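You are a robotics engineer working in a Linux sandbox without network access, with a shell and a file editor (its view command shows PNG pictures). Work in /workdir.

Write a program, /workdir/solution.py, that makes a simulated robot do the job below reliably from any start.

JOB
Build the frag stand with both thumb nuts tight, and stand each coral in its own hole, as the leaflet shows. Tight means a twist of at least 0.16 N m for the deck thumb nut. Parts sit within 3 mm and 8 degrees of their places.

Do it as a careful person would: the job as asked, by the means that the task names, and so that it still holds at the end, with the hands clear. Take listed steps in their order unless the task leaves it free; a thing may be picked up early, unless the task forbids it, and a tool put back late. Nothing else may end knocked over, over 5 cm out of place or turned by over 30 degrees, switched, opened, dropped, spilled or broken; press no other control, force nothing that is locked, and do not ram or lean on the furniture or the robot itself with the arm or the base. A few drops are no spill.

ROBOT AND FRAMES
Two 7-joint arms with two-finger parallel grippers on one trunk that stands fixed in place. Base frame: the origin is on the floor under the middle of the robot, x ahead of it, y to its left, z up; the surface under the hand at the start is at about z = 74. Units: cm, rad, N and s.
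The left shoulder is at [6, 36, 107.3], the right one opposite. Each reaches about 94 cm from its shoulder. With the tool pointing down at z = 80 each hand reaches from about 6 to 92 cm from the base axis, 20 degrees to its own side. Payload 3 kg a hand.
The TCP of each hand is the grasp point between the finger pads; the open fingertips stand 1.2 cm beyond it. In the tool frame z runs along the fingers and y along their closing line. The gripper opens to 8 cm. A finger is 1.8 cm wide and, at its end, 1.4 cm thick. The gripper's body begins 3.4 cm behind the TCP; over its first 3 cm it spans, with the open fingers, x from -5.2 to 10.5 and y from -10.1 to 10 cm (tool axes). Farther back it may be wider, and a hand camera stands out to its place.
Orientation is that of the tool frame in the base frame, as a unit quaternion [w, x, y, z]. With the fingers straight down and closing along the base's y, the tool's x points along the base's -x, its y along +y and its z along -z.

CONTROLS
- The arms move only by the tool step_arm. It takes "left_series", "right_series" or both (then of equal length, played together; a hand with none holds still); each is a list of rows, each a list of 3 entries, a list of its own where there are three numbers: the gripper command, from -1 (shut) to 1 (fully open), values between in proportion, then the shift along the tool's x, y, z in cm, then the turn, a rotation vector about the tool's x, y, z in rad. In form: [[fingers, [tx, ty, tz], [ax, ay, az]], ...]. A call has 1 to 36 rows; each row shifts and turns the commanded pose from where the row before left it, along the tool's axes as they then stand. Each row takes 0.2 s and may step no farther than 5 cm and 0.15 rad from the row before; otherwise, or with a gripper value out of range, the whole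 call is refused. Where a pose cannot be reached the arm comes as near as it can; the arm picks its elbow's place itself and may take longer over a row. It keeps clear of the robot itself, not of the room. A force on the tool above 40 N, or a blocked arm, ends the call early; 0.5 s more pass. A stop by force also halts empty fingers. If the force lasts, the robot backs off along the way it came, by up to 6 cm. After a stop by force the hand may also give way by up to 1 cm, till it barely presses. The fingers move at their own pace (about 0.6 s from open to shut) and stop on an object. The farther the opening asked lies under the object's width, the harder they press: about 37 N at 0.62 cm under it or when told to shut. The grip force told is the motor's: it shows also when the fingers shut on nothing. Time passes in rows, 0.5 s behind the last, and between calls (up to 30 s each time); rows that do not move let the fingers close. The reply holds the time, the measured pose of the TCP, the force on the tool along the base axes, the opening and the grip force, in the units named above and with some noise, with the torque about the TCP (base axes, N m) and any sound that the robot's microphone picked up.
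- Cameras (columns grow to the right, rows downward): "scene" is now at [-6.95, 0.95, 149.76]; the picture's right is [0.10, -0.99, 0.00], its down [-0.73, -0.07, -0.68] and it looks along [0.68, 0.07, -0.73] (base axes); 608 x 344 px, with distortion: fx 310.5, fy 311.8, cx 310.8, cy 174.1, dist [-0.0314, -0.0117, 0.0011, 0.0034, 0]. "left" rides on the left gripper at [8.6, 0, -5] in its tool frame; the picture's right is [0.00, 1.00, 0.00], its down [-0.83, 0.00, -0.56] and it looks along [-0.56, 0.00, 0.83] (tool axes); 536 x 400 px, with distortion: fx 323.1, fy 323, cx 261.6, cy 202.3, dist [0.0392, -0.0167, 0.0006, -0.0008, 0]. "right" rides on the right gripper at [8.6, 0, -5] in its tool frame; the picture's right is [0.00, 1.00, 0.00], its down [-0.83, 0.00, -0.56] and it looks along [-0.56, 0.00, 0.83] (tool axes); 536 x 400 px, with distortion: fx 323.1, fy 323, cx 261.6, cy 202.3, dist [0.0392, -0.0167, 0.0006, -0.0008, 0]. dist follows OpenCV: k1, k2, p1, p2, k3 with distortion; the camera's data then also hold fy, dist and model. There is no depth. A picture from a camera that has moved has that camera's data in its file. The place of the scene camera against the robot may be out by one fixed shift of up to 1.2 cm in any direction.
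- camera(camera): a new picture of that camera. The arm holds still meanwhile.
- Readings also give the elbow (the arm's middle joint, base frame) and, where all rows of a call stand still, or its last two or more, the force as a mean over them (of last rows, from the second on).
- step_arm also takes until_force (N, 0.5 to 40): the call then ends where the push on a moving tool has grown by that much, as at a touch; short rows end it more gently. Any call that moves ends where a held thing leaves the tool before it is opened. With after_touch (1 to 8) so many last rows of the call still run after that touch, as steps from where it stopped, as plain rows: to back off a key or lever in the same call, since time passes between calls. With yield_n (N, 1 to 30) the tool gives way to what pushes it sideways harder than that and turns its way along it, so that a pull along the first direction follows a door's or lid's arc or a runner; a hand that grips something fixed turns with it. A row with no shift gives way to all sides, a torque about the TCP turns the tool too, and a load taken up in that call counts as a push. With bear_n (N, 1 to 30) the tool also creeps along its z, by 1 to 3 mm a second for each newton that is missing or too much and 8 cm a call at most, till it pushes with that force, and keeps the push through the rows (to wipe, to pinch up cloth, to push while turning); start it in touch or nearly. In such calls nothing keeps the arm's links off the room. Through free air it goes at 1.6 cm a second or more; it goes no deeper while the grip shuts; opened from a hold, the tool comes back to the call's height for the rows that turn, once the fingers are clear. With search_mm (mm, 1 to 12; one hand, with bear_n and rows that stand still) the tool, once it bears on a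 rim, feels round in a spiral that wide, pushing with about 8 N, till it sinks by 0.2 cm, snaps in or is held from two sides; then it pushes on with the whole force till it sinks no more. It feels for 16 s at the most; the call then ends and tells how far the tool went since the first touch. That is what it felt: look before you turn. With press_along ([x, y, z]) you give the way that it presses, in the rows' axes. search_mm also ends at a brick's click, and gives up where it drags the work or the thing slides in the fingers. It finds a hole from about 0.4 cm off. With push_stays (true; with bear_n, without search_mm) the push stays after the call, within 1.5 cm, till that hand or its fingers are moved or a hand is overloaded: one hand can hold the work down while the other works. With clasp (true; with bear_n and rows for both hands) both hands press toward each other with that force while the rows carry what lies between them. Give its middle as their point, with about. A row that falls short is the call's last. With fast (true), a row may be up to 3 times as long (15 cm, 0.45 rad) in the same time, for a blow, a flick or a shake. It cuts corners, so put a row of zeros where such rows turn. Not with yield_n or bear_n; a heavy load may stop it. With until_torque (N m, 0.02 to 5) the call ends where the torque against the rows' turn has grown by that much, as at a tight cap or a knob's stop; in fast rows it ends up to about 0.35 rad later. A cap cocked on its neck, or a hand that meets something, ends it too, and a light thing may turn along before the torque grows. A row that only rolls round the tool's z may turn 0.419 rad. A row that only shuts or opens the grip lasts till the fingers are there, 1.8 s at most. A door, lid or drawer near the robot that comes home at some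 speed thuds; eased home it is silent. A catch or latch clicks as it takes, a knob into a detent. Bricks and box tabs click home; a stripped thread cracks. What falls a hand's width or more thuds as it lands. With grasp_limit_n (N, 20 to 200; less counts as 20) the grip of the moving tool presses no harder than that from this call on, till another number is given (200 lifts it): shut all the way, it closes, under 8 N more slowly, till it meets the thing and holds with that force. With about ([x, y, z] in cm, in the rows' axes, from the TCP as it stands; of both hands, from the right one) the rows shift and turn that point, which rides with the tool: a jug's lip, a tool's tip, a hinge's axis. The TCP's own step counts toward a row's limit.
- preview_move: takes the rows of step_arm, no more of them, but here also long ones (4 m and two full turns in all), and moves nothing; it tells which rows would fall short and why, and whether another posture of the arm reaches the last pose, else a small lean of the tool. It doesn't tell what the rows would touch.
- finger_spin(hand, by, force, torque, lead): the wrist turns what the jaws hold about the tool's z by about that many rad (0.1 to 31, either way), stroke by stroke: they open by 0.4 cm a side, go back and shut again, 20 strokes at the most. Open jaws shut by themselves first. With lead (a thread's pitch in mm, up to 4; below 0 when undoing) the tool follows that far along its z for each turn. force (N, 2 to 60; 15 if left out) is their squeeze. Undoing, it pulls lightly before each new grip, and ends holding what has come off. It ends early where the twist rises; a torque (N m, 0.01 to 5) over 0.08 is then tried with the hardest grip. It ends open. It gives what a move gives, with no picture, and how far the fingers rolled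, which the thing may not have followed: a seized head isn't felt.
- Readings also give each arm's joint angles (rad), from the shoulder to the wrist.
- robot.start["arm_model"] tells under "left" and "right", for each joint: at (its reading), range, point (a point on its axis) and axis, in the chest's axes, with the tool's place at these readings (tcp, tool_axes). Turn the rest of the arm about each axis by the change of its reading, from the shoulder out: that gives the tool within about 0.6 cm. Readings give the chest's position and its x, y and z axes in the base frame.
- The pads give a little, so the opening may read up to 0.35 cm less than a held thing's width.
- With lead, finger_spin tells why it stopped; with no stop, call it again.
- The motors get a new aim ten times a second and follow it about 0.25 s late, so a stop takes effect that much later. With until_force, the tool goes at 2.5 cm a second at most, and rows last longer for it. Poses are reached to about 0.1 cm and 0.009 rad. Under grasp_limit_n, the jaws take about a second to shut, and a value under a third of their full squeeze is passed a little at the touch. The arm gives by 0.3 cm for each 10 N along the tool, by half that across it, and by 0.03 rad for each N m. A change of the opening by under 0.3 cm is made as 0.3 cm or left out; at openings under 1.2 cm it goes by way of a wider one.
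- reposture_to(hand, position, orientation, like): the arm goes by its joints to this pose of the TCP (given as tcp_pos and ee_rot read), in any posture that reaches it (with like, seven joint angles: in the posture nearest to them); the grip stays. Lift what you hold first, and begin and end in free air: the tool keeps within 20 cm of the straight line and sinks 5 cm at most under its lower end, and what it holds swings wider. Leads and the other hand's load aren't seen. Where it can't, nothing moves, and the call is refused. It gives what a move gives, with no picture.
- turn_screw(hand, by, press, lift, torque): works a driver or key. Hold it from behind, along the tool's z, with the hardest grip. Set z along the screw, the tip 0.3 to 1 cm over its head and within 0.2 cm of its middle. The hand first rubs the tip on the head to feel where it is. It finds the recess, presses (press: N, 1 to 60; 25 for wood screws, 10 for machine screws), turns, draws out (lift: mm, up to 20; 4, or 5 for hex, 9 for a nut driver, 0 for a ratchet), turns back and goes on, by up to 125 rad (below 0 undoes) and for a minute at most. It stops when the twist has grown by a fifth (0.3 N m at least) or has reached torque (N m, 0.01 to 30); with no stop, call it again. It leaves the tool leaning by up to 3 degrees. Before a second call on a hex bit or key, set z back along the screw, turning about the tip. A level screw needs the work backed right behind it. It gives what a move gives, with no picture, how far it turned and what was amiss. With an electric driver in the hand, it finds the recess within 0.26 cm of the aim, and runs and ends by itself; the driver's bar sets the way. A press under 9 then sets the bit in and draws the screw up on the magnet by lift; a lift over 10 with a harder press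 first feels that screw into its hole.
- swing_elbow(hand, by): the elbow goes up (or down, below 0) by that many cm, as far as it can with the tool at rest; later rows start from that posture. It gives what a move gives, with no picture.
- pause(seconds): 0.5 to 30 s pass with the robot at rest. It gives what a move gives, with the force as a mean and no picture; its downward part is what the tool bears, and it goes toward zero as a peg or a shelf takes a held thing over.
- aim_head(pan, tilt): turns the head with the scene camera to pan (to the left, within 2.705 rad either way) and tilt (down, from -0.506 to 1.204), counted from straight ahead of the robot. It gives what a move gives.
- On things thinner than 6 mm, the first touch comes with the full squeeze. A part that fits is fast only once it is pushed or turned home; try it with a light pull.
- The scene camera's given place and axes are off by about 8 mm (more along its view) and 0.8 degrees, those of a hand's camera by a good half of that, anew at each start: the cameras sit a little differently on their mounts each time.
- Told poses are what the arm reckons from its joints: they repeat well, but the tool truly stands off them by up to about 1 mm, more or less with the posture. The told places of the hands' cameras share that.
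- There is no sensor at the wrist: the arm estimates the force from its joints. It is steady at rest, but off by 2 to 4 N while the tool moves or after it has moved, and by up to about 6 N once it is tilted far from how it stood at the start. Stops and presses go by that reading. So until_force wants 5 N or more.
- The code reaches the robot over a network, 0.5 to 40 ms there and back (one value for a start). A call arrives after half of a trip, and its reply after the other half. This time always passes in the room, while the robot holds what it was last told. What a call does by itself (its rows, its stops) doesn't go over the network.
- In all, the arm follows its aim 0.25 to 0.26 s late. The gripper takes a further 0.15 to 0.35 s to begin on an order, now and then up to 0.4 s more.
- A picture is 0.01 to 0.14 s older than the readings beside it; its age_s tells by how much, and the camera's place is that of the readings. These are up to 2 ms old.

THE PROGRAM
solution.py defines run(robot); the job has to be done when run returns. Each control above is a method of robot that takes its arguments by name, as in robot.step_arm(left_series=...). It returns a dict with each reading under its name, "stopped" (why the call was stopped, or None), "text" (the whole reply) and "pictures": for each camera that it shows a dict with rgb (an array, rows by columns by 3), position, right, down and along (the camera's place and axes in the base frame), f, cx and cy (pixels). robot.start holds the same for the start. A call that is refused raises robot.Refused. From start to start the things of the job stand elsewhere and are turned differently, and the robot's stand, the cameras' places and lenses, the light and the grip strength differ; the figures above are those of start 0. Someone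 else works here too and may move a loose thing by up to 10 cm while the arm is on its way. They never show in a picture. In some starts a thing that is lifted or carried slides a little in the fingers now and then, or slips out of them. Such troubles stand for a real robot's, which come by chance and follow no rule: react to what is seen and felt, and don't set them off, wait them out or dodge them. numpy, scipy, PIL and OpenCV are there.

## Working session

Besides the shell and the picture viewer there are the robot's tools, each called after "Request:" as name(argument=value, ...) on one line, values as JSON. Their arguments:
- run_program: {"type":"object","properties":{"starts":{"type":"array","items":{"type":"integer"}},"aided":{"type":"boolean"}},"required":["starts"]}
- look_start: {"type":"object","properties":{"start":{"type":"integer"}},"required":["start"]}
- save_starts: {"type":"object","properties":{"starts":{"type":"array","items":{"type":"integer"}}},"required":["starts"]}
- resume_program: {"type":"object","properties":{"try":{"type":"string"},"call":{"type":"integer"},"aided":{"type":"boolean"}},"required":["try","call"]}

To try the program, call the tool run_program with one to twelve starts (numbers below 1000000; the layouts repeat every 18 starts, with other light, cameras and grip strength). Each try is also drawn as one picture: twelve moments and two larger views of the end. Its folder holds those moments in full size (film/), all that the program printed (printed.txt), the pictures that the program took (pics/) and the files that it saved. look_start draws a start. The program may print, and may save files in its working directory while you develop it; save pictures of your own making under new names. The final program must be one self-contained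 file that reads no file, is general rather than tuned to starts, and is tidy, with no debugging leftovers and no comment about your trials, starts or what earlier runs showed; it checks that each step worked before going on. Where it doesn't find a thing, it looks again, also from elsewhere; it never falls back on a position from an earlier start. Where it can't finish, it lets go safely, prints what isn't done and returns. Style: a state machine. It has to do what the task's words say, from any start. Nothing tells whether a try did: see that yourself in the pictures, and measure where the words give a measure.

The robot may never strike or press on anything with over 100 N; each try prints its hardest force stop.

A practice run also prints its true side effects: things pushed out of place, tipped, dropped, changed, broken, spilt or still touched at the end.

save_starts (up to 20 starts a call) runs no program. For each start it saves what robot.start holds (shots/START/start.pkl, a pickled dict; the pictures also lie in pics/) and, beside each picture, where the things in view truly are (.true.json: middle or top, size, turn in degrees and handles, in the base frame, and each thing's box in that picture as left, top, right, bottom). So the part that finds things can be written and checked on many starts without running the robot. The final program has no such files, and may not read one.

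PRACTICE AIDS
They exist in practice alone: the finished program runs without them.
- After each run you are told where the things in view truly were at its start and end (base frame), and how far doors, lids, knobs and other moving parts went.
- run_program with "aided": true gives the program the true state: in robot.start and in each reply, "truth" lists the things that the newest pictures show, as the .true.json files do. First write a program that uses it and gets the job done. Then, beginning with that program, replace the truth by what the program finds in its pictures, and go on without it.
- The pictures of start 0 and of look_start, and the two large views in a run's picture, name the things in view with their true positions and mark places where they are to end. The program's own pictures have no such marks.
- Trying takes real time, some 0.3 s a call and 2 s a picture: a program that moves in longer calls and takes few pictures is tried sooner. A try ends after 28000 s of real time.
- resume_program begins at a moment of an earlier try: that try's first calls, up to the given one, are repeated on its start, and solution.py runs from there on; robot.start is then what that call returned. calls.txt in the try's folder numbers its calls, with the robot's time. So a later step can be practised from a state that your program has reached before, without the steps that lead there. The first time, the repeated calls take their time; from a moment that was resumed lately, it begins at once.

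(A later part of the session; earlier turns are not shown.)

```bash
cd /workdir && cat dev/debug.py dev/load.py; cat tmp/plan_all.py; cat tmp/lg.sh tmp/pc.sh tmp/show.py tmp/sub.py tmp/par.sh
```

```text
# ---------------------------------------------------------------- DEV LOGGING (not part of the solution)
import pickle as _pk, time as _time, copy as _copy, sys as _sys, traceback as _tb
np.set_printoptions(precision=2, suppress=True, linewidth=200)
_log = open('log.txt', 'w'); _dump = open('views.pkl', 'wb'); _D = dict(t=0.0, truth=None, job=None, state='', calls=0, pics=0)
def _L(*a):
    _log.write('%6.1f c%d ' % (_D['t'], _D['calls']) + ' '.join(str(x) for x in a).replace('np.float64', '') + '\n'); _log.flush()
class _Proxy:
    def __init__(s, r):
        s._r = r; s.Refused = r.Refused; s.start = dict(r.start)
        if 'arm_model' not in s.start:
            rep = r.pause(seconds=.5); s.start.update(rep); s.start.update(_MODEL)
    def __getattr__(s, name):
        f = getattr(s._r, name)
        def call(**kw):
            _D['calls'] += 1
            rep = f(**kw); _D['t'] = rep.get('time_s', _D['t'])
            if name == 'camera':
                _D['truth'] = rep.get('truth'); return rep
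            if name == 'finger_spin' and 'fingers rolled' not in rep:
                _L('   KEYS', list(rep)); rep['fingers rolled'] = float(rep['text'].split('fingers rolled:')[1].split()[0])
            hs = [h for h in HANDS if h + '_series' in kw or kw.get('hand') == h]
            extra = [l for l in rep['text'].split('\n') if l and not l.startswith(('left', 'right', 'chest', 'head', 'time', 'stopped', 'truth'))]
            opts = {k: v for k, v in kw.items() if not k.endswith('series') and k not in ('press_along', 'hand')}
            st = (rep['stopped'] or '').replace("the force on the tool changed by as much as was asked; the commanded pose now lies on the row's line, as far along as the tool got", 'TOUCH')
            _L('   .', name[:4], *[f"{h[0]} n{len(kw.get(h + '_series', []))} p{rep[h + '_tcp_pos']} f{rep[h + '_force']} tz{rep[h + '_ft_torque'][2]} w{rep[h + '_width']} q7 {rep[h + '_joint angles'][6]} el{rep[h + '_elbow'][2]:.0f}" for h in hs], opts or '', st[:150], str(extra)[:200] if extra else '')
            e = _D['job'] and _D['job'].errand
            if _D['truth'] and e and _D['state'] == 'tighten' and (name == 'finger_spin' or 'until_torque' in kw):
                _D['calls'] += 1; _D['truth'] = s._r.camera(camera=e.arm.hand).get('truth'); t = _true('deck thumb nut', e.arm.pose.place); b = _true('frag stand base')
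                _L('   nut', t and (t['centre'], t['yaw'], t['tilt']), 'base', b and (b['centre'], b['yaw']), rep.get('fingers rolled'), st[:40])
            return rep
        return call
def _name(p): return {'spacer': 'deck spacer', 'nut': 'deck thumb nut', 'deck': 'upper deck'}.get(p.kind, f'{p.colour} {p.kind} coral')
def _true(name, near=None):
    T = [t for t in (_D['truth'] or []) if t['name'] == name]
    return min(T, key=lambda t: 0 if near is None else np.linalg.norm(near - t['centre'])) if T else None
def _cmp(body, part):
    t = _true(_name(part), body.middle)
    return f"err {body.middle - t['centre']} tilt {math.degrees(body.tilt):.0f}/{t['tilt']}" if t else 'no truth'
_look0 = Arm.look
def _look(s, solids):
    v = _look0(s, solids); j = _D['job']; e = j.errand
    rec = dict(state=_D['state'], call=_D['calls'], t=_D['t'], hand=v.hand, tcp=v.tcp, tool=v.tool, width=v.opening, mount=v.mount.copy(), gain=v.gain, truth=_D['truth'],
               png=cv2.imencode('.png', v.raw)[1], cam=dict(position=v.told_place, right=v.told_axes[:, 0], down=v.told_axes[:, 1], along=v.told_axes[:, 2], f=v.lens[0, 0], fy=v.lens[1, 1], cx=v.lens[0, 2], cy=v.lens[1, 2], dist=v.dist),
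               held=j.held, part=e and PARTS.index(e.part), arm=e and e.arm.hand, grip=e and (e.grip.foot, e.grip.axis, e.grip.width), body=e and (e.body.foot, e.body.axis), world=_plain(j.world),
               arms=[(a.pose.place, a.pose.axes, a.width) for a in j.arms])
    _pk.dump(rec, _dump); _dump.flush(); _L('   pic', _D['pics'], v.hand); _D['pics'] += 1
    return v
Arm.look = _look
def _plain(w):
    if not w: return None
    P = lambda p: p and (p.x, p.y, p.yaw, p.top); sc = w.scenery
    return dict(base=P(sc.base), deck=P(sc.deck), racks=[P(r) for r in sc.racks], leaflet=P(sc.leaflet), rest=P(sc.rest), loose={PARTS.index(p): (b.foot, b.axis) for p, b in w.loose.items()}, done=[PARTS.index(p) for p in w.done])
_track0 = track
def track(plate, sources, reaches=(1.0, 0.5, 0.25, 0.25)):
    r = _track0(plate, sources, reaches); _D['share'] = _D.get('share', [])[-1:] + [round(float(r[1]), 2)]; return r
_refine0 = refine
def refine(*a, **k):
    r = _refine0(*a, **k); _D['score'] = round(float(r[1]), 2); return r
def _wrap(name, after=None, state=True):
    f = getattr(Job, name)
    def g(s, *a, **k):
        _D['job'] = s; c0 = _time.process_time()
        if state: _D['state'] = name; _L('==', name, s.errand.part if s.errand else '')
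        try: r = f(s, *a, **k)
        except Exception as x:
            if state: _L('!! TROUBLE', name, x, 'score', _D.get('score'), 'share', _D.get('share'))
            if not isinstance(x, (Trouble, s.robot.Refused)): _L(_tb.format_exc())
            raise
        if after: after(s, r, *a)
        if state and _time.process_time() - c0 > 4: _L('   cpu %.0f' % (_time.process_time() - c0))
        return r
    g.__name__ = name; setattr(Job, name, g)
def _a_choose(s, r):
    e = s.errand
    if e: _L('   plan', e.part, e.arm.hand, 'lean', e.grip.lean, 'cost %.1f' % e.cost, 'open', e.pick.opening, 'at', e.body.foot, 'tilt %.0f' % math.degrees(e.body.tilt), 'MEET' if e.meeting else 'home' if e.seat.final else ('RACK' if e.seat.plate else 'TABLE', e.seat.body(e.part).foot))
def _a_survey(s, r):
    if s.world: _L('   world', s.world.scenery, 'done', len(s.world.done), 'mounts', [a.mount * [1, 1, 1, 100, 100, 100] for a in s.arms], '\n', [(str(p)[:12], b.foot, round(b.tilt, 1)) for p, b in s.world.loose.items()])
def _a_sight(s, r, views): _L('   sight shift %.2f' % r, 'score', _D.get('score'), _cmp(s.errand.body, s.errand.part) if s.errand.part is not DECK else '')
def _a_follow(s, r, plate, *a):
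    t = _true('frag stand base' if plate is s.world.scenery.base else 'upper deck' if plate is s.world.scenery.deck else 'coral holder', plate.at(0, 0))
    _L('   follow', np.array([plate.x, plate.y, math.degrees(plate.yaw)]), 'share', _D['share'], t and (np.array([plate.x, plate.y]) - t['centre'][:2], t['yaw']))
_load0 = Job.sight_load
def _load(s, views):
    e = s.errand; g = e.grip; P = e.arm.pose; r = _load0(s, views); b = e.grip.body(e.part, P); t = _true(_name(e.part), b.middle)
    _L('   load share %.2f' % r, 'moved', e.grip.foot - g.foot, (e.grip.axis - g.axis)[:2], *(('toolerr', (b.middle - t['centre']) @ P.axes, 'tilt %.0f/%s' % (math.degrees(b.tilt), t['tilt'])) if t else ()))
    return r
Job.sight_load = _load
def _a_down(s, r): _L('   height %.2f' % s.height(), '->', r.__name__)
def _a_letgo(s, r):
    e = s.errand; _L('   placed', 'score', _D.get('score'), _cmp(e.seat.body(e.part), e.part) if e.seat and e.part is not DECK else '')
def _a_carry(s, r): _L('   put cost %.1f' % s.errand.put.cost, 'open', s.errand.put.opening)
for _n in ('approach', 'take', 'pass_on', 'line_up', 'back_off', 'tighten', 'recover', 'finish'): _wrap(_n)
_wrap('choose', _a_choose); _wrap('survey', _a_survey); _wrap('set_down', _a_down); _wrap('start_nut', _a_down); _wrap('let_go', _a_letgo); _wrap('carry', _a_carry)
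_wrap('sight_part', _a_sight, False); _wrap('follow', _a_follow, False)
def run(robot):
    Job(_Proxy(robot)).run()
import sys,glob,pickle,types,time,numpy as np,cv2
np.set_printoptions(precision=2,suppress=True,linewidth=170)
src=''.join(open(f).read() for f in sorted(glob.glob('/workdir/dev/p[0-9]*.py')))
open('/workdir/dev/built.py','w').write(src)
sys.path.insert(0,'/workdir/dev')
import built as S
from built import *
def q2R(q): return Rotation.from_quat([q[1],q[2],q[3],q[0]]).as_matrix()
FILES={int(f.split('start')[1].split('/')[0]):f for f in sorted(glob.glob('/workdir/runs/01[16]_*/data.pkl'))}
STARTS=[s for s in FILES if s>=54]+[48,49,50,51,53]
def survey(s,tags=('s',)):
    d=pickle.load(open(FILES[s],'rb'))
    mounts={h:np.zeros(6) for h in HANDS}; views=[]; truth={}
    for x in d:
        for t in x['truth']:
            k=t['name']
            if k in('deck spacer','deck thumb nut'):
                L=truth.setdefault(k,[])
                if not any(np.linalg.norm(np.subtract(o['centre'],t['centre']))<1 for o in L): L.append(t)
            else: truth[k]=t
        h=x['cam']
        if h=='scene' or (tags and x['tag'] not in tags): continue
        r=x['readings']
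        v=View(x['pic'],h,mounts[h],np.array(r[h+'_tcp_pos']),q2R(r[h+'_ee_rot']),r[h+'_width']); v.tag=x['tag']
        v.correct(18); v.balance([],np.ones(3,np.float32)/255); views.append(v)
    return views,truth
def bgr(rgb): return np.clip(rgb[...,::-1]*255,0,255).astype(np.uint8).copy()
def sheet(ims,cols,out='/workdir/tmp/a.png',scale=1):
    H=max(i.shape[0] for i in ims); W=max(i.shape[1] for i in ims)
    ims=[cv2.copyMakeBorder(i if i.ndim==3 else cv2.cvtColor(i,8),0,H-i.shape[0],0,W-i.shape[1],0) for i in ims]
    while len(ims)%cols: ims.append(np.zeros_like(ims[0]))
    im=np.vstack([np.hstack(ims[i:i+cols]) for i in range(0,len(ims),cols)])
    if scale!=1: im=cv2.resize(im,None,fx=scale,fy=scale,interpolation=cv2.INTER_AREA if scale<1 else cv2.INTER_CUBIC)
    cv2.imwrite(out,im)
def scene_of(s,tags=('s',)):
    views,truth=survey(s,tags)
    import os; c=f'/workdir/tmp/scene{s}.pkl'
    if os.path.exists(c):
        sc,m=pickle.load(open(c,'rb'))
        for v in views: v.mount[:]=m[v.hand]; v.correct()
    else:
        sv=[v for v in views if v.tag=='s']
        deck,racks=find_white_plates(sv,True); sc=Scenery(find_base(sv),deck,racks,None); sc.leaflet=find_leaflet(sv,sc.solids())
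        pickle.dump((sc,{v.hand:v.mount for v in views}),open(c,'wb'))
    for v in views: v.correct(); v.balance(sc.solids(),v.gain)
    return views,truth,sc
KINDS={'red':['dome'],'orange':['polyp'],'yellow':['branch','dome'],'green':['branch','polyp'],'teal':['dome'],'blue':['branch','nut','nut'],'purple':['branch','polyp'],'pink':['branch'],'black':['spacer','spacer']}
def true_of(truth,colour,kind):
    return truth['deck spacer'] if kind=='spacer' else truth['deck thumb nut'] if kind=='nut' else [truth[f'{colour} {kind} coral']]
def outline(v,b,im,k=1,off=(0,0),col=(0,0,255)):
    a1,a2=across(b.axis); R=ring(28)
    for z0,z1,r,*_ in SHAPES[b.kind]:
        P=np.concatenate([b.at(z)+r*(R[:,:1]*a1+R[:,1:2]*a2) for z in (z0,z1)])
        q=((v.project(P)-off+.5)*k-.5)
        cv2.polylines(im,[cv2.convexHull(np.round(q).astype(np.int32))],True,col,1)
def crop(v,p,bodies=(),cm=4.5,size=200):
    r=int(cm*323/np.linalg.norm(v.place-p)); c=v.project(p).round().astype(int)
    im=cv2.copyMakeBorder(bgr(v.rgb),900,900,900,900,0)[c[1]+900-r:c[1]+900+r,c[0]+900-r:c[0]+900+r]
    if im.size==0: return np.zeros((size,size,3),np.uint8)
    im=cv2.resize(im,(size,size),interpolation=cv2.INTER_CUBIC)
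    for b in bodies: outline(v,b,im,size/(2*r),c-r)
    return im
def records(run):
    d=glob.glob(f'/workdir/runs/{run}')[0]; out=[]
    with open(d+'/views.pkl','rb') as f:
        while True:
            try: out.append(pickle.load(f))
            except EOFError: return out
def view_of(r,mount=None):
    pic=dict(r['cam'],rgb=cv2.imdecode(r['png'],1))
    v=View(pic,r['hand'],r['mount'].copy() if mount is None else mount,r['tcp'],r['tool'],r['width']); v.gain=r['gain']; return v
def world_from(r):
    w=r['world']; P=lambda p:p and Plate(*p)
    sc=Scenery(P(w['base']),P(w['deck']),[P(k) for k in w['racks']],P(w['leaflet']),P(w['rest']))
    return World(sc,{PARTS[k]:Body(PARTS[k].kind,PARTS[k].colour,*b) for k,b in w['loose'].items()},{PARTS[k] for k in w['done']})
def full_view(r):
    v=view_of(r); w=world_from(r); things=[b.skin() for b in w.bodies()]
    if r['held'] and r['arm']==r['hand']:
        p=PARTS[r['part']]; g=Grip(*r['grip']); P=Pose(r['tcp'],r['tool'])
        things.append(P.carry(box_corners(*g.boxes(p)[0])) if p is DECK else g.body(p,P).skin())
    v.clear=v.free&~v.cover(things,4); return v,w
def tru(r,name,near=None):
    T=[t for t in (r['truth'] or []) if t['name']==name]
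    return min(T,key=lambda t:0 if near is None else np.linalg.norm(near-t['centre'])) if T else None
import itertools
def surveys(run):
    R=records(run); out=[]
    for k,G in itertools.groupby(enumerate(R),lambda x:x[1]['state']):
        G=list(G)
        if k=='survey':
            G=G[:20 if G[0][0]==0 else 16]; nxt=R[min(G[-1][0]+1,len(R)-1)]
            mounts={h:next((r['mount'] for r in R[::-1] if r['hand']==h)).copy() for h in HANDS}
            truth={}
            for _,r in G:
                for t in r['truth'] or []:
                    L=truth.setdefault(t['name'],[])
                    if not any(np.linalg.norm(np.subtract(o['centre'],t['centre']))<1 for o in L): L.append(t)
            out.append((G[0][0],[view_of(r,mounts[r['hand']]) for _,r in G],world_from(G[0][1]) if G[0][1]['world'] else None,truth))
    return out
import sys,json,collections; sys.path.insert(0,'/workdir/dev')
from load import *
class R: pass
def world_of(s):
    import os; c=f'/workdir/tmp/world{s}.pkl'
    if not os.path.exists(c):
        views,truth,sc=scene_of(s); found={}
        for colour,kinds in KINDS.items():
            known=[b for L in found.values() for b in L] if colour=='black' else ()
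            found[colour]=[f[0] for f in find_bodies(views,colour,kinds,sc,known)]
        if s in (51,53): found['black']=[Body('spacer','black',np.array([*t['centre'][:2],74.]),UP) for t in truth['deck spacer']]
        pickle.dump((sc,found),open(c,'wb'))
    sc,found=pickle.load(open(c,'rb')); sc.rest=Plate(sc.deck.x,sc.deck.y,sc.deck.yaw,75.8); loose={}
    for colour,L in found.items():
        for kind in set(b.kind for b in L):
            B=sorted((b for b in L if b.kind==kind),key=lambda b:sc.base.local(b.foot)[0])
            loose.update(zip([p for p in PARTS if (p.kind,p.colour)==(kind,colour)],B))
    r=R(); r.start=pickle.load(open(f'shots/{s%18}/start.pkl','rb'))
    return World(sc,loose,set()),[Arm(r,h) for h in HANDS]
if __name__=='__main__':
  for s in [int(a) for a in sys.argv[1:]]:
    w,arms=world_of(s); sh=collections.defaultdict(list); st=set(); t=time.time(); print('start',s,'layout',s%18); out=[]
    for n in range(30):
        if len(w.done)==16: break
        e=w.next_errand(arms,sh,st)
        if not e: out.append('STUCK'); break
        arm,grip=e.arm,e.grip; tag=f'{e.part.colour[:3]}.{e.part.kind[:3]} {arm.hand[0]}{grip.lean:.0f} {e.cost:.1f}'
        if e.meeting:
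            arm=arms[1-arms.index(arm)]; grip=e.meeting[2]; e.seat=next(q for q in w.good_seats(arms,e.part) if w.puts(arm,e.part,grip,q)); tag+=f' HANDOVER {e.meeting[0].place}'
        for a in arms: a.parked=a is not arm
        if e.seat.final:
            w.done.add(e.part); w.loose.pop(e.part,None)
            if e.part is DECK: w.scenery.deck=mounted_deck(w.scenery.base)
        else:
            w.loose[e.part]=e.seat.body(e.part); tag+=' ASIDE' if e.seat.plate else ' TABLE'
            if w.loose[e.part].tilt==0: st.add(e.part)
        if e.cost>1.5 and e.part not in PARTS[11:] or e.cost>3.5 or not e.seat.final: out.append(tag)
    print('   %.0fs'%(time.time()-t),' | '.join(out))
#!/bin/bash
# lg.sh run [width]: the short log
grep -v '   \. \| pic \|== \|follow\|^ \[\|world\|cpu\|put cost' /workdir/runs/$1/log.txt | cut -c1-${2:-150}
#!/bin/bash
# pc.sh run call... : show the pictures of these calls
r=$1; shift; n=""; for c in "$@"; do k=${c%m}; n="$n $(grep " c$k  *pic" /workdir/runs/$r/log.txt | awk '{print $4}')${c#$k}"; done; python3 /workdir/tmp/show.py $r $n
# show.py run pics...   (picture numbers of the log); draws the errand's body
import sys; sys.path.insert(0,'/workdir/dev')
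from load import *
R=records(sys.argv[1]); ims=[]
for n in sys.argv[2:]:
    m=n.endswith('m'); r=R[int(n.rstrip('m'))]; v=view_of(r); im=bgr(v.rgb)
    if r['part'] is not None and r['part']!=2:
        p=PARTS[r['part']]; b=Body(p.kind,p.colour,*r['body'])
        if m: im=bgr(colour_maps(v,p.colour)[...,:3])
        if r['held']: b=Body(p.kind,p.colour,r['grip'][0]@r['arms'][HANDS.index(r['arm'])][1].T+r['arms'][HANDS.index(r['arm'])][0],r['arms'][HANDS.index(r['arm'])][1]@r['grip'][1])
        if r['state']!='let_go': outline(v,b,im)
    cv2.putText(im,f"{n} {r['state']} {r['hand']}",(5,15),0,.5,(0,0,255)); ims.append(im)
sheet(ims,min(len(ims),3))
def sub(f,a,b,n=1):
    f='/workdir/dev/'+f
    s=open(f).read(); assert s.count(a)==n,(f,a,s.count(a)); open(f,'w').write(s.replace(a,b))
#!/bin/bash
export OMP_NUM_THREADS=1 OPENBLAS_NUM_THREADS=1
python3 $1 54 55 56 57 58 59 60 61 > tmp/o1 2>&1 &
sleep 1.5; python3 $1 62 63 64 65 48 49 50 51 53 > tmp/o2 2>&1; wait; cat tmp/o1 tmp/o2
```

```bash
cd /workdir && cat dev/x_reach.py dev/x_nut.py; ls runs; for r in runs/025* runs/026*; do echo $r; head -c 3500 $r/log.txt; echo; head -c 1500 $r/printed.txt; done
```

```text
def run(robot):
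    job = Job(robot); rng = np.random.default_rng(int(robot.start['left_tcp_pos'][0] * 100))
    move_together(job.arms, [[PARKED[a.hand]] for a in job.arms])
    last = {}
    settle0 = Arm.settle
    def settle(s, reply, exact=True):
        last.update(reply); return settle0(s, reply, exact)
    Arm.settle = settle
    for arm in job.arms:
        s = arm.chain.side; h = arm.hand
        goals = [pose_at(59, 31 * s, 94, -0.1 * s), pose_at(69.3, -9.6 * s, 94.2, -0.7 * s), pose_at(62, 15 * s, 92, 1.0 * s), pose_at(69.3, -9.6 * s, 95, 1.0 * s)]
        while len(goals) < 50:
            g = pose_at(rng.uniform(40, 74), s * rng.uniform(-25, 50), rng.uniform(90, 96), rng.uniform(-3.14, 3.14), rng.choice([0, 0, 0.3, -0.3, 0.6, -0.6]))
            if arm.chain.solve(arm.chain.between(goals[-1], g, 4, .3))[0].all(): goals.append(g)
        for g in goals:
            aim = arm.aim; rows = arm.rows_along(arm.route([g]))[:36]; arm.aim = aim
            pv = robot.preview_move(**{h + '_series': rows})['text']
            try: arm.move(g); ok = 'ok'
            except Trouble as t: ok = str(t)[:60]
            print(h[0], g.place, 'roll %.2f' % arm.chain.roll_of(g), 'lean', g.lean_and_yaw()[0][:2], ok, np.array(last[h + '_joint angles']), 'el %.0f/%.0f' % (last[h + '_elbow'][2], arm.chain.solve([g])[2][0, 2]), '' if 'every' in pv else pv[20:260])
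            if ok != 'ok':
                try:
                    r = robot.swing_elbow(hand=h, by=30); arm.settle(r, False); print('   swing', np.array(r[h + '_joint angles']), r[h + '_elbow'], r['stopped'], arm.pose.place)
                    arm.move(g); print('   then ok', np.array(last[h + '_joint angles']))
                except Exception as t: print('   still', t, np.array(last[h + '_joint angles']))
        try: arm.move(PARKED[h])
        except Trouble as t: print(t)


def run(robot):
    robot = _Proxy(robot); job = Job(robot); arm = job.arms[0]; raw = robot._r
    def nut():
        _D['truth'] = raw.camera(camera='left').get('truth'); t = _true('deck thumb nut', arm.pose.place); b = _true('frag stand base')
        return t['centre'], t['yaw'], b['centre'][:2], b['yaw']
    def tz(n=3):
        out = []
        for _ in range(n):
            r = raw.step_arm(left_series=[arm.row()] * 3); out.append(r['left_ft_torque'][2])
        return out
    print('start', arm.pose.place, arm.roll, nut(), tz())
    arm.grip(0.0); print('grip', arm.width, tz())
    for k in range(34):
        a = 0.3 if k < 6 else 0.05
        r = raw.step_arm(left_series=[arm.row((0, 0, a * 0.016), (0, 0, a))]); arm.settle(r, False)
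        print(k, 'q7', arm.roll, 'w', arm.width, 'tz', r['left_ft_torque'][2], tz(2), arm.force, nut())
    for k in range(5):
        arm.grip(3.2); print('open', tz(2), nut()); arm.screw(-0.9, 0); arm.screw(0.2, 0); print('free', tz(2)); arm.grip(0.0); print('grip', arm.width, tz(2))
        q = arm.roll; r = raw.step_arm(left_series=[arm.row((0, 0, 0), (0, 0, (0.03, 0.06, 0.1, 0.1, 0.1)[k]))] * 6, until_torque=(0.3, 0.3, 0.3, 0.4, 0.5)[k]); arm.settle(r, False)
        print('brisk', k, arm.roll - q, r['left_ft_torque'][2], tz(3), (r['stopped'] or '')[:100], nut())
002_start1
004_start0
005_start0
006_start0
007_start0
008_start0
009_start0
010_start0
011_start37
011_start38
011_start39
011_start43
011_start44
011_start45
011_start46
011_start48
011_start49
011_start50
011_start51
011_start53
012_start0
013_start0
014_start0
015_start0
016_start54
016_start55
016_start56
016_start57
016_start58
016_start59
016_start60
016_start61
016_start62
016_start63
016_start64
016_start65
017_start0
018_start1
019_start1
020_start0
021_start72
021_start75
021_start84
021_start85
022_start72
023_start72
024_start75
024_start84
024_start85
024_start87
025_start72
025_start87
026_start84
027_start72
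runs/025_start72

l [59. 31. 94.] roll -0.01 lean [ 0. -0.] ok [-0.1   0.14  0.2   2.27 -0.04  0.74  0.02] el 137/138 
l [69.3 -9.6 94.2] roll -0.08 lean [ 0. -0.] ok [ 0.45  0.95  0.33  0.96 -0.28  1.26  0.03] el 119/120 
l [62. 15. 92.] roll 1.36 lean [ 0. -0.] ok [ 0.29  0.34  0.07  2.03 -0.03  0.77  1.37] el 134/134 
l [69.3 -9.6 95. ] roll 1.62 lean [ 0. -0.] ok [ 0.57  0.92  0.09  0.97 -0.08  1.25  1.66] el 120/120 
l [46.99 35.26 93.64] roll 1.45 lean [ 0. -0.] ok [ 0.17 -0.19 -0.16  2.67 -0.04  0.65  1.48] el 140/140 
l [51.6  30.85 96.  ] roll -2.33 lean [ 0. -0.] ok [ 0.5  -0.1  -0.39  2.5  -0.06  0.75 -2.3 ] el 139/140 
l [54.52 10.09 90.01] roll -0.23 lean [-0.39 -0.45] ok [ 0.65  0.25 -0.03  2.3   1.78  0.06 -1.85] el 136/135 
l [ 59.56 -18.93  95.1 ] roll 1.84 lean [ 0. -0.] ok [ 1.22  0.98 -0.75  1.07  0.63  1.3   1.6 ] el 120/122 
l [42.48  1.99 92.97] roll 1.22 lean [ 0.14 -0.27] ok [ 2.23  0.29 -1.4   2.46  0.01  0.54  1.3 ] el 137/138 
l [45.77 47.48 91.13] roll 0.27 lean [ 0. -0.] ok [ 2.15  0.14 -2.41  2.67  0.18  0.59  0.14] el 139/140 
l [ 43.19 -16.55  95.71] roll 1.34 lean [-0.22  0.56] ok [ 1.42  0.71 -0.81  1.58  0.99  1.53  0.74] el 128/130 
l [48.16  9.13 92.44] roll -0.83 lean [ 0. -0.] ok [ 1.63  0.17 -1.06  2.38  0.23  0.69 -1.  ] el 138/138 
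l [ 55.01 -23.02  92.14] roll 1.94 lean [-0.26  0.15] ok [ 1.34  1.01 -0.85  1.21  1.06  1.25  1.46] el 119/123 
l [65.67 32.52 92.17] roll -1.32 lean [ 0. -0.] ok [ 0.9   0.52 -0.9   2.    0.53  0.87 -1.67] el 132/134 
l [runs/025_start87

l [59. 31. 94.] roll -0.01 lean [ 0. -0.] ok [ 0.11  0.14 -0.02  2.26  0.    0.74 -0.  ] el 138/137 
l [69.3 -9.6 94.2] roll -0.08 lean [ 0. -0.] ok [ 0.52  0.94  0.19  0.97 -0.16  1.25 -0.02] el 120/120 
l [62. 15. 92.] roll 1.36 lean [ 0. -0.] ok [ 0.48  0.34 -0.12  2.04  0.06  0.77  1.32] el 134/134 
l [69.3 -9.6 95. ] roll 1.62 lean [ 0. -0.] ok [ 0.65  0.93 -0.05  0.96  0.04  1.26  1.61] el 120/120 
l [72.76  0.51 95.76] roll -0.74 lean [-0.57 -0.2 ] ok [-0.13  0.72  0.68  1.67  0.07  0.47 -0.97] el 127/129 
l [54.53 -6.57 93.66] roll 1.60 lean [-0.23  0.19] ok [0.46 0.46 0.21 1.82 0.27 0.9  1.37] el 132/132 
l [ 44.25 -21.34  95.6 ] roll -1.34 lean [ 0.22 -0.2 ] ok [ 0.66  0.67  0.52  1.48 -0.63  1.25 -0.97] el 128/129 
l [49.29 29.44 93.81] roll 0.64 lean [ 0.28 -0.53] ok [ 0.09 -0.17  0.02  2.72 -1.35  0.33  1.86] el 140/140 
l [53.98 42.25 95.27] roll -0.01 lean [-0.03  0.3 ] ok [ 0.21  0.13 -0.34  2.19  0.05  1.13 -0.05] el 138/138 
l [46.68  3.14 90.1 ] roll -0.41 lean [ 0. -0.] ok [ 0.58  0.19  0.09  2.32 -0.03  0.64 -0.39] el 137/137 
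l [59.08 42.07 92.11] roll -2.23 lean [ 0. -0.] ok [ 0.09  0.17 -0.21  2.27  0.06  0.69 -2.26] el 137/137 
l [67.29 26.78 95.51] roll 0.14 lean [0.01 0.6 ] ok [ 0.36  0.78 -0.35  1.21  0.26  1.79 -0.01] el 124/125 
l [70.41  2.15 90.34] roll -1.27 lean [ 0. -0.] ok [ 0.51  0.74 -0.03  1.41  0.03  1.   -1.29] el 125/125 
l [ 52.37 -20.21  95.1 ] roll -1.55 lean [ 0. -0.] ok [ 0.76  0.69  0.17  1.38 -0.13  1.09 -1.48] el 126/127 
l [ runs/026_start84
 351.3 c1    . step l n1 p[67.29, 23.82, 83.44] f[0.4, 1.1, 0.9] tz0.03 w2.38 q7 -0.22 el124   
 459.1 c2    . step l n1 p[67.33, 23.79, 83.44] f[0.2, 1.3, 1.9] tz0.03 w3.19 q7 -3.11 el129   
 462.5 c3    . step l n3 p[67.33, 23.84, 83.51] f[0.7, 0.5, 1.5] tz0.09 w3.19 q7 -2.309 el128   
 463.3 c4    . step l n1 p[67.33, 23.82, 83.5] f[0.9, 1.3, 0.2] tz0.0 w3.19 q7 -2.491 el128   
 466.5 c5    . step l n1 p[67.32, 23.83, 83.5] f[1.2, 0.9, -0.1] tz-0.06 w2.33 q7 -2.489 el128   
 475.9 c6    . step l n1 p[67.34, 23.84, 83.5] f[0.3, 1.3, 0.8] tz0.08 w3.19 q7 -2.644 el128   
 479.3 c7    . step l n3 p[67.31, 23.87, 83.46] f[0.5, 1.4, 0.1] tz-0.02 w3.19 q7 -1.845 el127   
 480.0 c8    . step l n1 p[67.29, 23.81, 83.51] f[0.3, 1.1, 0.7] tz0.14 w3.19 q7 -2.025 el128   
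 483.2 c9    . step l n1 p[67.29, 23.86, 83.51] f[-0.8, 1.3, 1.1] tz-0.01 w2.38 q7 -2.021 el128   
 490.9 c10    . step l n1 p[67.29, 23.87, 83.49] f[-1.7, 0.6, 1.4] tz0.02 w3.19 q7 -2.023 el128   
 494.3 c11    . step l n3 p[67.3, 23.86, 83.54] f[1.4, 1.6, 1.4] tz-0.02 w3.19 q7 -1.204 el126   
 495.0 c12    . step l n1 p[67.26, 23.82, 83.47] f[1.8, 0.2, 1.3] tz0.11 w3.19 q7 -1.388 el127   
 498.4 c13    . step l n1 p[67.25, 23.87, 83.5] f[2.3, 1.3, 1.4] tz0.23 w2.35 q7 -1.384 el127   
 506.1 c14    . step l n1 p[67.28, 23.88, 83.5] f[1.7, 0.9, 1.6] tz0.11 w3.26 q7 -1.389 el127   
 509.5 c15    . step l n3 p[67.28, 23.86, 83.46] f[-0.4, 0.2, 0.9] tz0.05 w3.26 q7 -0.56 el125   
 510.2 c16    . step l n1 p[67.3, 23.81, 83.5] f[1.8, 0.3, 2.8] tz0.03 w3.26 q7 -0.744 el126   
 513.6 c17    . step l n1 p[67.3, 23.83, 83.51] f[0.9, 0.0, 2.8] tz0.04 w2.31 q7 -0.738 el126   
 521.6 c18    . step l n1 p[67.33, 23.77, 83.51] f[0.5, 1.4, 0.9] tz-0.02 w3.21 q7 -0.777 el126   
 525.0 c19    . step l n3 p[67.26, 23.73, 83.52] f[2.3, -0.1, 1.0] tz0.0 w3.21 q7 0.063 el124   
 525.8 c20    . step l n1 p[67.26, 23.78, 83.48] f[1.2, 1.1, 0.2] tz0.14 w3.21 q7 -0.131 el125   
 529.2 c21    . step l n1 p[67.26, 23.77, 83.49] f[2.1, 1.4, 0.0] tz0.12 w2.31 q7 -0.127 el125   

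start [67.29 23.81 83.45] -0.22 ([67.3, 23.8, 82.7], -180.0, [63.6, 10.5], -92.0) [-0.01, -0.01, 0.0]
grip 2.38 [0.05, 0.04, 0.03]
0 q7 -0.49 w 2.38 tz 0.07 [0.06, 0.07] [-0.7  0.9  1.3] ([67.3, 23.8, 82.7], 163.0, [63.6, 10.4], -92.0)
1 q7 -0.775 w 2.35 tz -0.03 [-0.02, -0.02] [0.8 1.2 0.1] ([67.3, 23.8, 82.7], 146.0, [63.6, 10.4], -92.0)
2 q7 -1.044 w 2.35 tz 0.01 [0.05, 0.03] [-1.6 -1.2  0.4] ([67.3, 23.8, 82.7], 129.0, [63.6, 10.4], -92.0)
3 q7 -1.328 w 2.35 tz 0.0 [0.0, 0.0] [0.5 2.5 1.4] ([67.3, 23.8, 82.7], 112.0, [63.6, 10.4], -92.0)
4 q7 -1.59 w 2.35 tz 0.08 [0.11, 0.08] [ 1.8  0.5 -0.3] ([67.3, 23.8, 82.6], 95.0, [63.6, 10.4], -92.0)
5 q7 -1.869 w 2.35 tz 0.05 [-0.03, -0.01] [ 1.8 -0.3  0.8] ([67.3, 23.8, 82.6], 78.0, [63.5, 10.5], -92.0)
6 q7 -1.906 w 2.35 tz 0.23 [0.2, 0.16] [ 1.3 -0.4  0.5] ([67.3, 23.8, 82.6], 75.0, [63.6, 10.5], -92.0)
7 q7 -1.951 w 2.35 tz 0.04 [-0.02, -0.1] [-1.3 -0.8  2.3] ([67.3, 23.8, 82.6], 73.0, [63.6, 10.5], -92.0)
8 q7 -1.997 w 2.33 tz 0.21 [0.08, 0.01] [ 1.9 -0.3  2.5] ([67.3, 23.9, 82.6], 71.0, [63.6, 10.5], -92.0)
9 q7 -2.037 w 2.33 tz 0.2 [0.05, 0.02] [-1.3 -0.8  1.1] ([67.3, 23.9, 82.6], 69.0, [63.6, 10.5], -92.0)
10 q7 -2.086 w 2.31 tz 0.15 [-0.05, 0.11] [ 0.1 -0.9  0.9] ([67.3, 23.9, 82.6], 68.0, [63.6, 10.5], -92.0)
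11 q7 -2.124 w 2.31 tz 0.21 [0.1, 0.02] [-0.9 -1.   1.6] ([67.4, 23.9, 82.6], 66.0, [63.6, 10.5], -92.0)
12 q7 -2.168 w 2.31 tz 0.26 [0.22, 0.18] [0.7 1.2 1.5] ([67.4, 23.9, 82.6], 64.0, [63.6, 10.5], -92.0)
13 q7 -
```

```bash
cd /workdir && tmp/lg.sh 023_start72 170 | head -150; tail -3 runs/023_start72/log.txt; ls -la runs/023_start72; df -h /workdir
```

```text
  42.4 c34    plan black spacer left lean 0 cost 0.2 open 3.75 at [55.05 42.7  74.  ] tilt 0 home
  62.0 c37    sight shift 0.07 score 0.96 err [-0.19  0.06  0.  ] tilt 0/0
  64.0 c39    sight shift 0.03 score 0.96 err [-0.21  0.05  0.  ] tilt 0/0
  75.3 c49    load err [-0.15  0.25 -0.05] tilt 0/0 moved [ 0. -0. -0.] [ 0. -0.  0.]
  76.3 c51    load err [-0.09  0.18  0.06] tilt 0/0 moved [-0.  0. -0.] [-0.  0.  0.]
  87.2 c54    height -0.01 -> let_go
  91.2 c58    placed score 0.96 err [0.1  0.24 0.  ] tilt 0/0
  91.2 c58    plan black spacer right lean 0 cost 0.3 open 3.75 at [46.51 -0.89 74.  ] tilt 0 home
  97.3 c61 !! TROUBLE approach the black spacer is not where it was score 0.55 share [0.64, 0.63]
 124.0 c87    plan black spacer right lean 10 cost 0.4 open 3.75 at [46.52 -0.89 74.  ] tilt 0 home
 136.1 c90    sight shift 0.32 score 0.61 err [-0.29  0.18  0.  ] tilt 0/0
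 137.3 c92    sight shift 0.03 score 0.61 err [-0.31  0.2   0.  ] tilt 0/0
 145.9 c100    load err [-0.25  0.26 -0.02] tilt 0/0 moved [ 0. -0.  0.] [ 0.  0. -0.]
 146.9 c102    load err [-0.27  0.22 -0.02] tilt 0/0 moved [ 0. -0. -0.] [0. 0. 0.]
 159.1 c105    height -0.00 -> let_go
 162.7 c109    placed score 0.61 err [0.09 0.11 0.  ] tilt 0/0
 162.7 c109    plan white deck right lean 0 cost 0.2 open 6.6 at [51.49  2.21 75.8 ] tilt 0 home
 167.0 c111    sight shift 0.05 score 0.61 
 168.2 c113    sight shift 0.01 score 0.61 
 190.6 c126    height -0.00 -> let_go
 194.3 c130    placed score 0.61 
 194.3 c130    plan blue nut left lean 0 cost 0.2 open 4.0 at [78.32 44.94 74.  ] tilt 0 home
 201.8 c133    sight shift 0.15 score 0.94 err [-0.19  0.24  0.05] tilt 0/0
 203.8 c135    sight shift 0.01 score 0.95 err [-0.2   0.23  0.05] tilt 0/0
 212.1 c143    load err [-0.12  0.24  0.02] tilt 0/0 moved [ 0. -0.  0.] [-0. -0. -0.]
 213.2 c145    load err [-0.06  0.26 -0.03] tilt 0/0 moved [-0. -0. -0.] [-0.  0. -0.]
 226.2 c157    height 0.09 -> tighten
 373.4 c188    placed score 0.95 err [-0.11  0.21  0.6 ] tilt 0/0
 373.4 c188    plan blue nut right lean 0 cost 0.3 open 4.0 at [ 52.16 -32.6   74.  ] tilt 0 home
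 381.6 c191    sight shift 0.06 score 0.96 err [-14.12 -53.16  -7.75] tilt 0/0
 382.8 c193    sight shift 0.02 score 0.97 err [-14.14 -53.16  -7.75] tilt 0/0
 391.7 c201    load err [ 10.91 -24.48   5.98] tilt 0/0 moved [ 0. -0. -0.] [ 0. -0. -0.]
 392.7 c203    load err [ 10.61 -24.89   3.08] tilt 0/0 moved [0. 0. 0.] [ 0. -0. -0.]
 395.4 c205    height 0.06 -> tighten
 617.2 c243    placed score 0.97 err [  9.85 -25.11   0.6 ] tilt 0/0
 617.2 c243    plan purple branch coral right lean -10 cost 0.5 open 4.45 at [ 83.64 -20.07  74.  ] tilt 0 home
 619.1 c245    sight shift 0.10 score 0.89 err [ 0.07 -0.07  0.  ] tilt 0/0
 620.3 c247    sight shift 0.02 score 0.9 err [ 0.07 -0.05  0.  ] tilt 0/0
 631.3 c255    load err [-0.    0.07  0.08] tilt 0/0 moved [-0. -0.  0.] [ 0. -0.  0.]
 632.4 c257    load err [-0.05  0.13 -0.01] tilt 0/0 moved [ 0.  0. -0.] [0. 0. 0.]
 636.3 c259    height 0.21 -> let_go
 640.3 c263    placed score 0.89 err [ 0.09 -0.06  0.  ] tilt 0/0
 640.3 c263    plan green branch coral right lean 0 cost 0.0 open 4.45 at [ 64.24 -14.43  74.  ] tilt 0 home
 642.8 c265    sight shift 0.04 score 0.89 err [ 0.   -0.04  0.  ] tilt 0/0
 644.0 c267    sight shift 0.02 score 0.9 err [-0.   -0.03  0.  ] tilt 0/0
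 652.8 c275    load err [0.07 0.01 0.05] tilt 0/0 moved [ 0. -0. -0.] [-0. -0.  0.]
 653.8 c277    load err [ 0.02  0.02 -0.06] tilt 0/0 moved [0. 0. 0.] [-0. -0.  0.]
 658.1 c279    height 0.00 -> let_go
 662.2 c283    placed score 0.9 err [ 0.02 -0.11 -0.  ] tilt 0/0
 662.2 c283    plan pink branch coral left lean 0 cost 0.2 open 4.45 at [78.8  31.15 74.  ] tilt 0 home
 670.3 c286    sight shift 0.04 score 0.88 err [-0.04  0.14  0.  ] tilt 0/0
 671.5 c288    sight shift 0.02 score 0.89 err [-0.03  0.13  0.  ] tilt 0/0
 681.3 c296    load err [-0.02  0.17  0.28] tilt 0/0 moved [-0.  0. -0.] [0. 0. 0.]
 682.4 c298    load err [-0.01  0.18  0.31] tilt 0/0 moved [-0.  0.  0.] [ 0.  0. -0.]
 686.7 c300    height 0.24 -> let_go
 690.3 c304    placed score 0.88 err [-0.02  0.07  0.  ] tilt 0/0
 690.3 c304    plan blue branch coral right lean 0 cost 0.3 open 4.45 at [ 58.55 -37.    74.  ] tilt 0 home
 696.6 c307    sight shift 0.02 score 0.9 err [0.03 0.11 0.  ] tilt 0/0
 697.9 c309    sight shift 0.02 score 0.91 err [0.05 0.12 0.  ] tilt 0/0
 709.4 c318    load err [-0.02  0.08  0.02] tilt 0/0 moved [ 0. -0.  0.] [-0. -0. -0.]
 710.4 c320    load err [-0.06  0.12 -0.04] tilt 0/0 moved [ 0. -0. -0.] [ 0. -0.  0.]
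 715.4 c323    height -0.04 -> let_go
 719.0 c327    placed score 0.91 err [0.03 0.02 0.  ] tilt 0/0
 719.0 c327    plan yellow branch coral right lean 0 cost 0.0 open 4.45 at [ 51.39 -16.83  74.  ] tilt 0 home
 721.9 c329    sight shift 0.02 score 0.89 err [-0.01  0.05  0.  ] tilt 0/0
 723.1 c331    sight shift 0.03 score 0.89 err [-0.02  0.07  0.  ] tilt 0/0
 732.2 c340    load err [-0.1   0.14  0.09] tilt 0/0 moved [-0.  0. -0.] [-0.  0.  0.]
 733.3 c342    load err [-0.03  0.12  0.05] tilt 0/0 moved [0. 0. 0.] [-0.  0.  0.]
 737.8 c344    height -0.00 -> let_go
 741.7 c348    placed score 0.91 err [-0.08  0.02  0.  ] tilt 0/0
 741.7 c348    plan red dome coral left lean 0 cost 0.3 open 4.45 at [52.02 22.33 74.  ] tilt 0 home
 748.0 c351    sight shift 0.05 score 0.93 err [-0.09  0.18  0.  ] tilt 0/0
 749.2 c353    sight shift 0.01 score 0.94 err [-0.08  0.18  0.  ] tilt 0/0
 757.1 c361    load err [-0.1   0.07 -0.08] tilt 0/1 moved [ 0.  0. -0.] [ 0.  0. -0.]
 758.2 c363    load err [-0.08  0.11 -0.05] tilt 0/1 moved [-0. -0.  0.] [ 0. -0.  0.]
 762.4 c365    height -0.03 -> let_go
 766.4 c369    placed score 0.96 err [-0.12  0.05  0.  ] tilt 0/0
 766.4 c369    plan green polyp coral right lean -20 cost 2.6 open 4.45 at [ 72.83 -13.25  74.  ] tilt 0 home
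 773.9 c372    sight shift 0.05 score 0.9 err [-0.01  0.03  0.  ] tilt 0/0
 775.1 c374    sight shift 0.03 score 0.89 err [-0.01  0.05  0.  ] tilt 0/0
 784.8 c382    load err [0.05 0.06 0.03] tilt 0/0 moved [0. 0. 0.] [-0. -0.  0.]
 785.8 c384    load err [0.02 0.06 0.02] tilt 0/0 moved [-0.  0. -0.] [ 0. -0.  0.]
 790.5 c386    height -0.02 -> let_go
 794.5 c390    placed score 0.92 err [-0.01  0.06  0.  ] tilt 0/0
 794.5 c390    plan teal dome coral left lean -20 cost 2.7 open 4.45 at [48.19 28.03 74.  ] tilt 0 home
 801.9 c393    sight shift 0.05 score 0.89 err [0.01 0.08 0.  ] tilt 0/0
 803.3 c395    sight shift 0.06 score 0.91 err [0.04 0.03 0.  ] tilt 0/0
 813.8 c403    load err [-0.01  0.1   0.07] tilt 0/0 moved [-0. -0.  0.] [0. 0. 0.]
 814.8 c405    load err [0.08 0.1  0.11] tilt 0/0 moved [-0. -0.  0.] [0. 0. 0.]
 820.6 c409    height 0.08 -> let_go
 824.2 c413    placed score 0.96 err [0.01 0.1  0.  ] tilt 0/0
 824.2 c413    plan orange polyp coral left lean 0 cost 2.6 open 4.45 at [53.72 28.1  74.  ] tilt 0 home
 828.5 c415    sight shift 0.02 score 0.92 err [-0.09  0.09  0.  ] tilt 0/0
 829.7 c417    sight shift 0.03 score 0.93 err [-0.07  0.11  0.  ] tilt 0/0
 838.5 c425    load err [ 0.04  0.11 -0.01] tilt 0/0 moved [0. 0. 0.] [ 0. -0. -0.]
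 839.5 c427    load err [0.02 0.11 0.1 ] tilt 0/0 moved [0. 0. 0.] [-0.  0. -0.]
 843.9 c429    height 0.03 -> let_go
 847.5 c433    placed score 0.93 err [0.07 0.   0.  ] tilt 0/0
 847.5 c433    plan yellow dome coral right lean -20 cost 2.6 open 4.45 at [ 50.84 -22.42  74.  ] tilt 0 home
 855.4 c436    sight shift 0.01 score 0.94 err [-0.06 -0.02  0.  ] tilt 0/0
 856.7 c438    sight shift 0.05 score 0.95 err [-0.02 -0.    0.  ] tilt 0/0
 866.9 c447    load err [-0.01  0.06  0.03] tilt 0/0 moved [-0. -0. -0.] [ 0. -0.  0.]
 868.0 c449    load err [ 0.01 -0.01  0.05] tilt 0/0 moved [0. 0. 0.] [ 0. -0.  0.]
 874.2 c453    height -0.00 -> let_go
 878.2 c457    placed score 0.96 err [0.02 0.02 0.  ] tilt 0/0
 878.2 c457    plan purple polyp coral left lean 20 cost 1.6 open 4.45 at [81.   39.56 74.  ] tilt 0 home
 885.5 c460    sight shift 0.08 score 0.9 err [-0.02  0.16  0.  ] tilt 0/0
 886.8 c462    sight shift 0.03 score 0.91 err [-0.02  0.13  0.  ] tilt 0/0
 899.0 c471    load err [-0.01  0.16 -0.03] tilt 0/0 moved [-0. -0.  0.] [ 0. -0. -0.]
 900.0 c473    load err [0.03 0.07 0.04] tilt 0/0 moved [-0. -0. -0.] [ 0. -0.  0.]
 904.6 c475    height 0.00 -> let_go
 908.5 c479    placed score 0.91 err [0.06 0.13 0.  ] tilt 0/0
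 908.5 c479 !! TROUBLE survey the left arm finds no free way score 0.91 share [0.68, 0.68]
 908.5 c479 !! TROUBLE survey the left arm finds no free way score 0.91 share [0.68, 0.68]
 908.5 c479 !! TROUBLE survey the left arm finds no free way score 0.91 share [0.68, 0.68]
 908.5 c479 !! TROUBLE survey the left arm finds no free way score 0.91 share [0.68, 0.68]
 908.5 c479 !! TROUBLE survey the left arm finds no free way score 0.91 share [0.68, 0.68]
 908.5 c479 !! TROUBLE survey the left arm finds no free way score 0.91 share [0.68, 0.68]
 908.5 c479 !! TROUBLE survey the left arm finds no free way score 0.91 share [0.68, 0.68]
 908.5 c479 !! TROUBLE survey the left arm finds no free way score 0.91 share [0.68, 0.68]
 908.5 c479 !! TROUBLE survey the left arm finds no free way score 0.91 share [0.68, 0.68]
 908.5 c479 !! TROUBLE survey the left arm finds no free way score 0.91 share [0.68, 0.68]
 908.5 c479 !! TROUBLE survey the left arm finds no free way score 0.91 share [0.68, 0.68]
 908.5 c479 !! TROUBLE survey the left arm finds no free way score 0.91 share [0.68, 0.68]
 908.5 c479 !! TROUBLE survey the left arm finds no free way score 0.91 share [0.68, 0.68]
 908.5 c479 !! TROUBLE survey the left arm finds no free way score 0.91 share [0.68, 0.68]
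 908.5 c479 !! TROUBLE survey the left arm finds no free way score 0.91 share [0.68, 0.68]
 908.5 c479 !! TROUBLE survey the left arm finds no free way score 0.91 share [0.68, 0.68]
 908.5 c479 !! TROUBLE survey the left arm finds no free way score 0.91 share [0.68, 0.68]
 908.5 c479 !! TROUBLE survey the left arm finds no free way score 0.91 share [0.68, 0.68]
 908.5 c479 !! TROUBLE survey the left arm finds no free way score 0.91 share [0.68, 0.68]
 908.5 c479 !! TROUBLE survey the left arm finds no free way score 0.91 share [0.68, 0.68]
 908.5 c479 !! TROUBLE survey the left arm finds no free way score 0.91 share [0.68, 0.68]
 908.5 c479 !! TROUBLE survey the left arm finds no free way score 0.91 share [0.68, 0.68]
 908.5 c479 !! TROUBLE survey the left arm finds no free way score 0.91 share [0.68, 0.68]
 908.5 c479 !! TROUBLE finish the left arm finds no free way score 0.91 share [0.68, 0.68]
 908.5 c479 !! TROUBLE finish the left arm finds no free way score 0.91 share [0.68, 0.68]
 908.5 c479 !! TROUBLE finish the left arm finds no free way score 0.91 share [0.68, 0.68]
 908.5 c479 == finish 
 908.5 c479 !! TROUBLE finish the left arm finds no free way score 0.91 share [0.68, 0.68]
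total 32308
drwxr-xr-x  2 agent agent     4096 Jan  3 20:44 .
drwxr-xr-x 56 agent agent     4096 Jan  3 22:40 ..
-rw-r--r--  1 agent agent     9680 Jan  1  1970 calls.txt
-rw-r--r--  1 agent agent  1448584 Jan  1  1970 film.png
-rw-r--r--  1 agent agent    64788 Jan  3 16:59 log.txt
-rw-r--r--  1 agent agent     1077 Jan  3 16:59 printed.txt
-rw-r--r--  1 agent agent   105920 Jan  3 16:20 solution.py
-rw-r--r--  1 agent agent 31435768 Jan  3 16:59 views.pkl
Filesystem      Size  Used Avail Use% Mounted on
/dev/vda        252G  2.4G   79G   3% /
```

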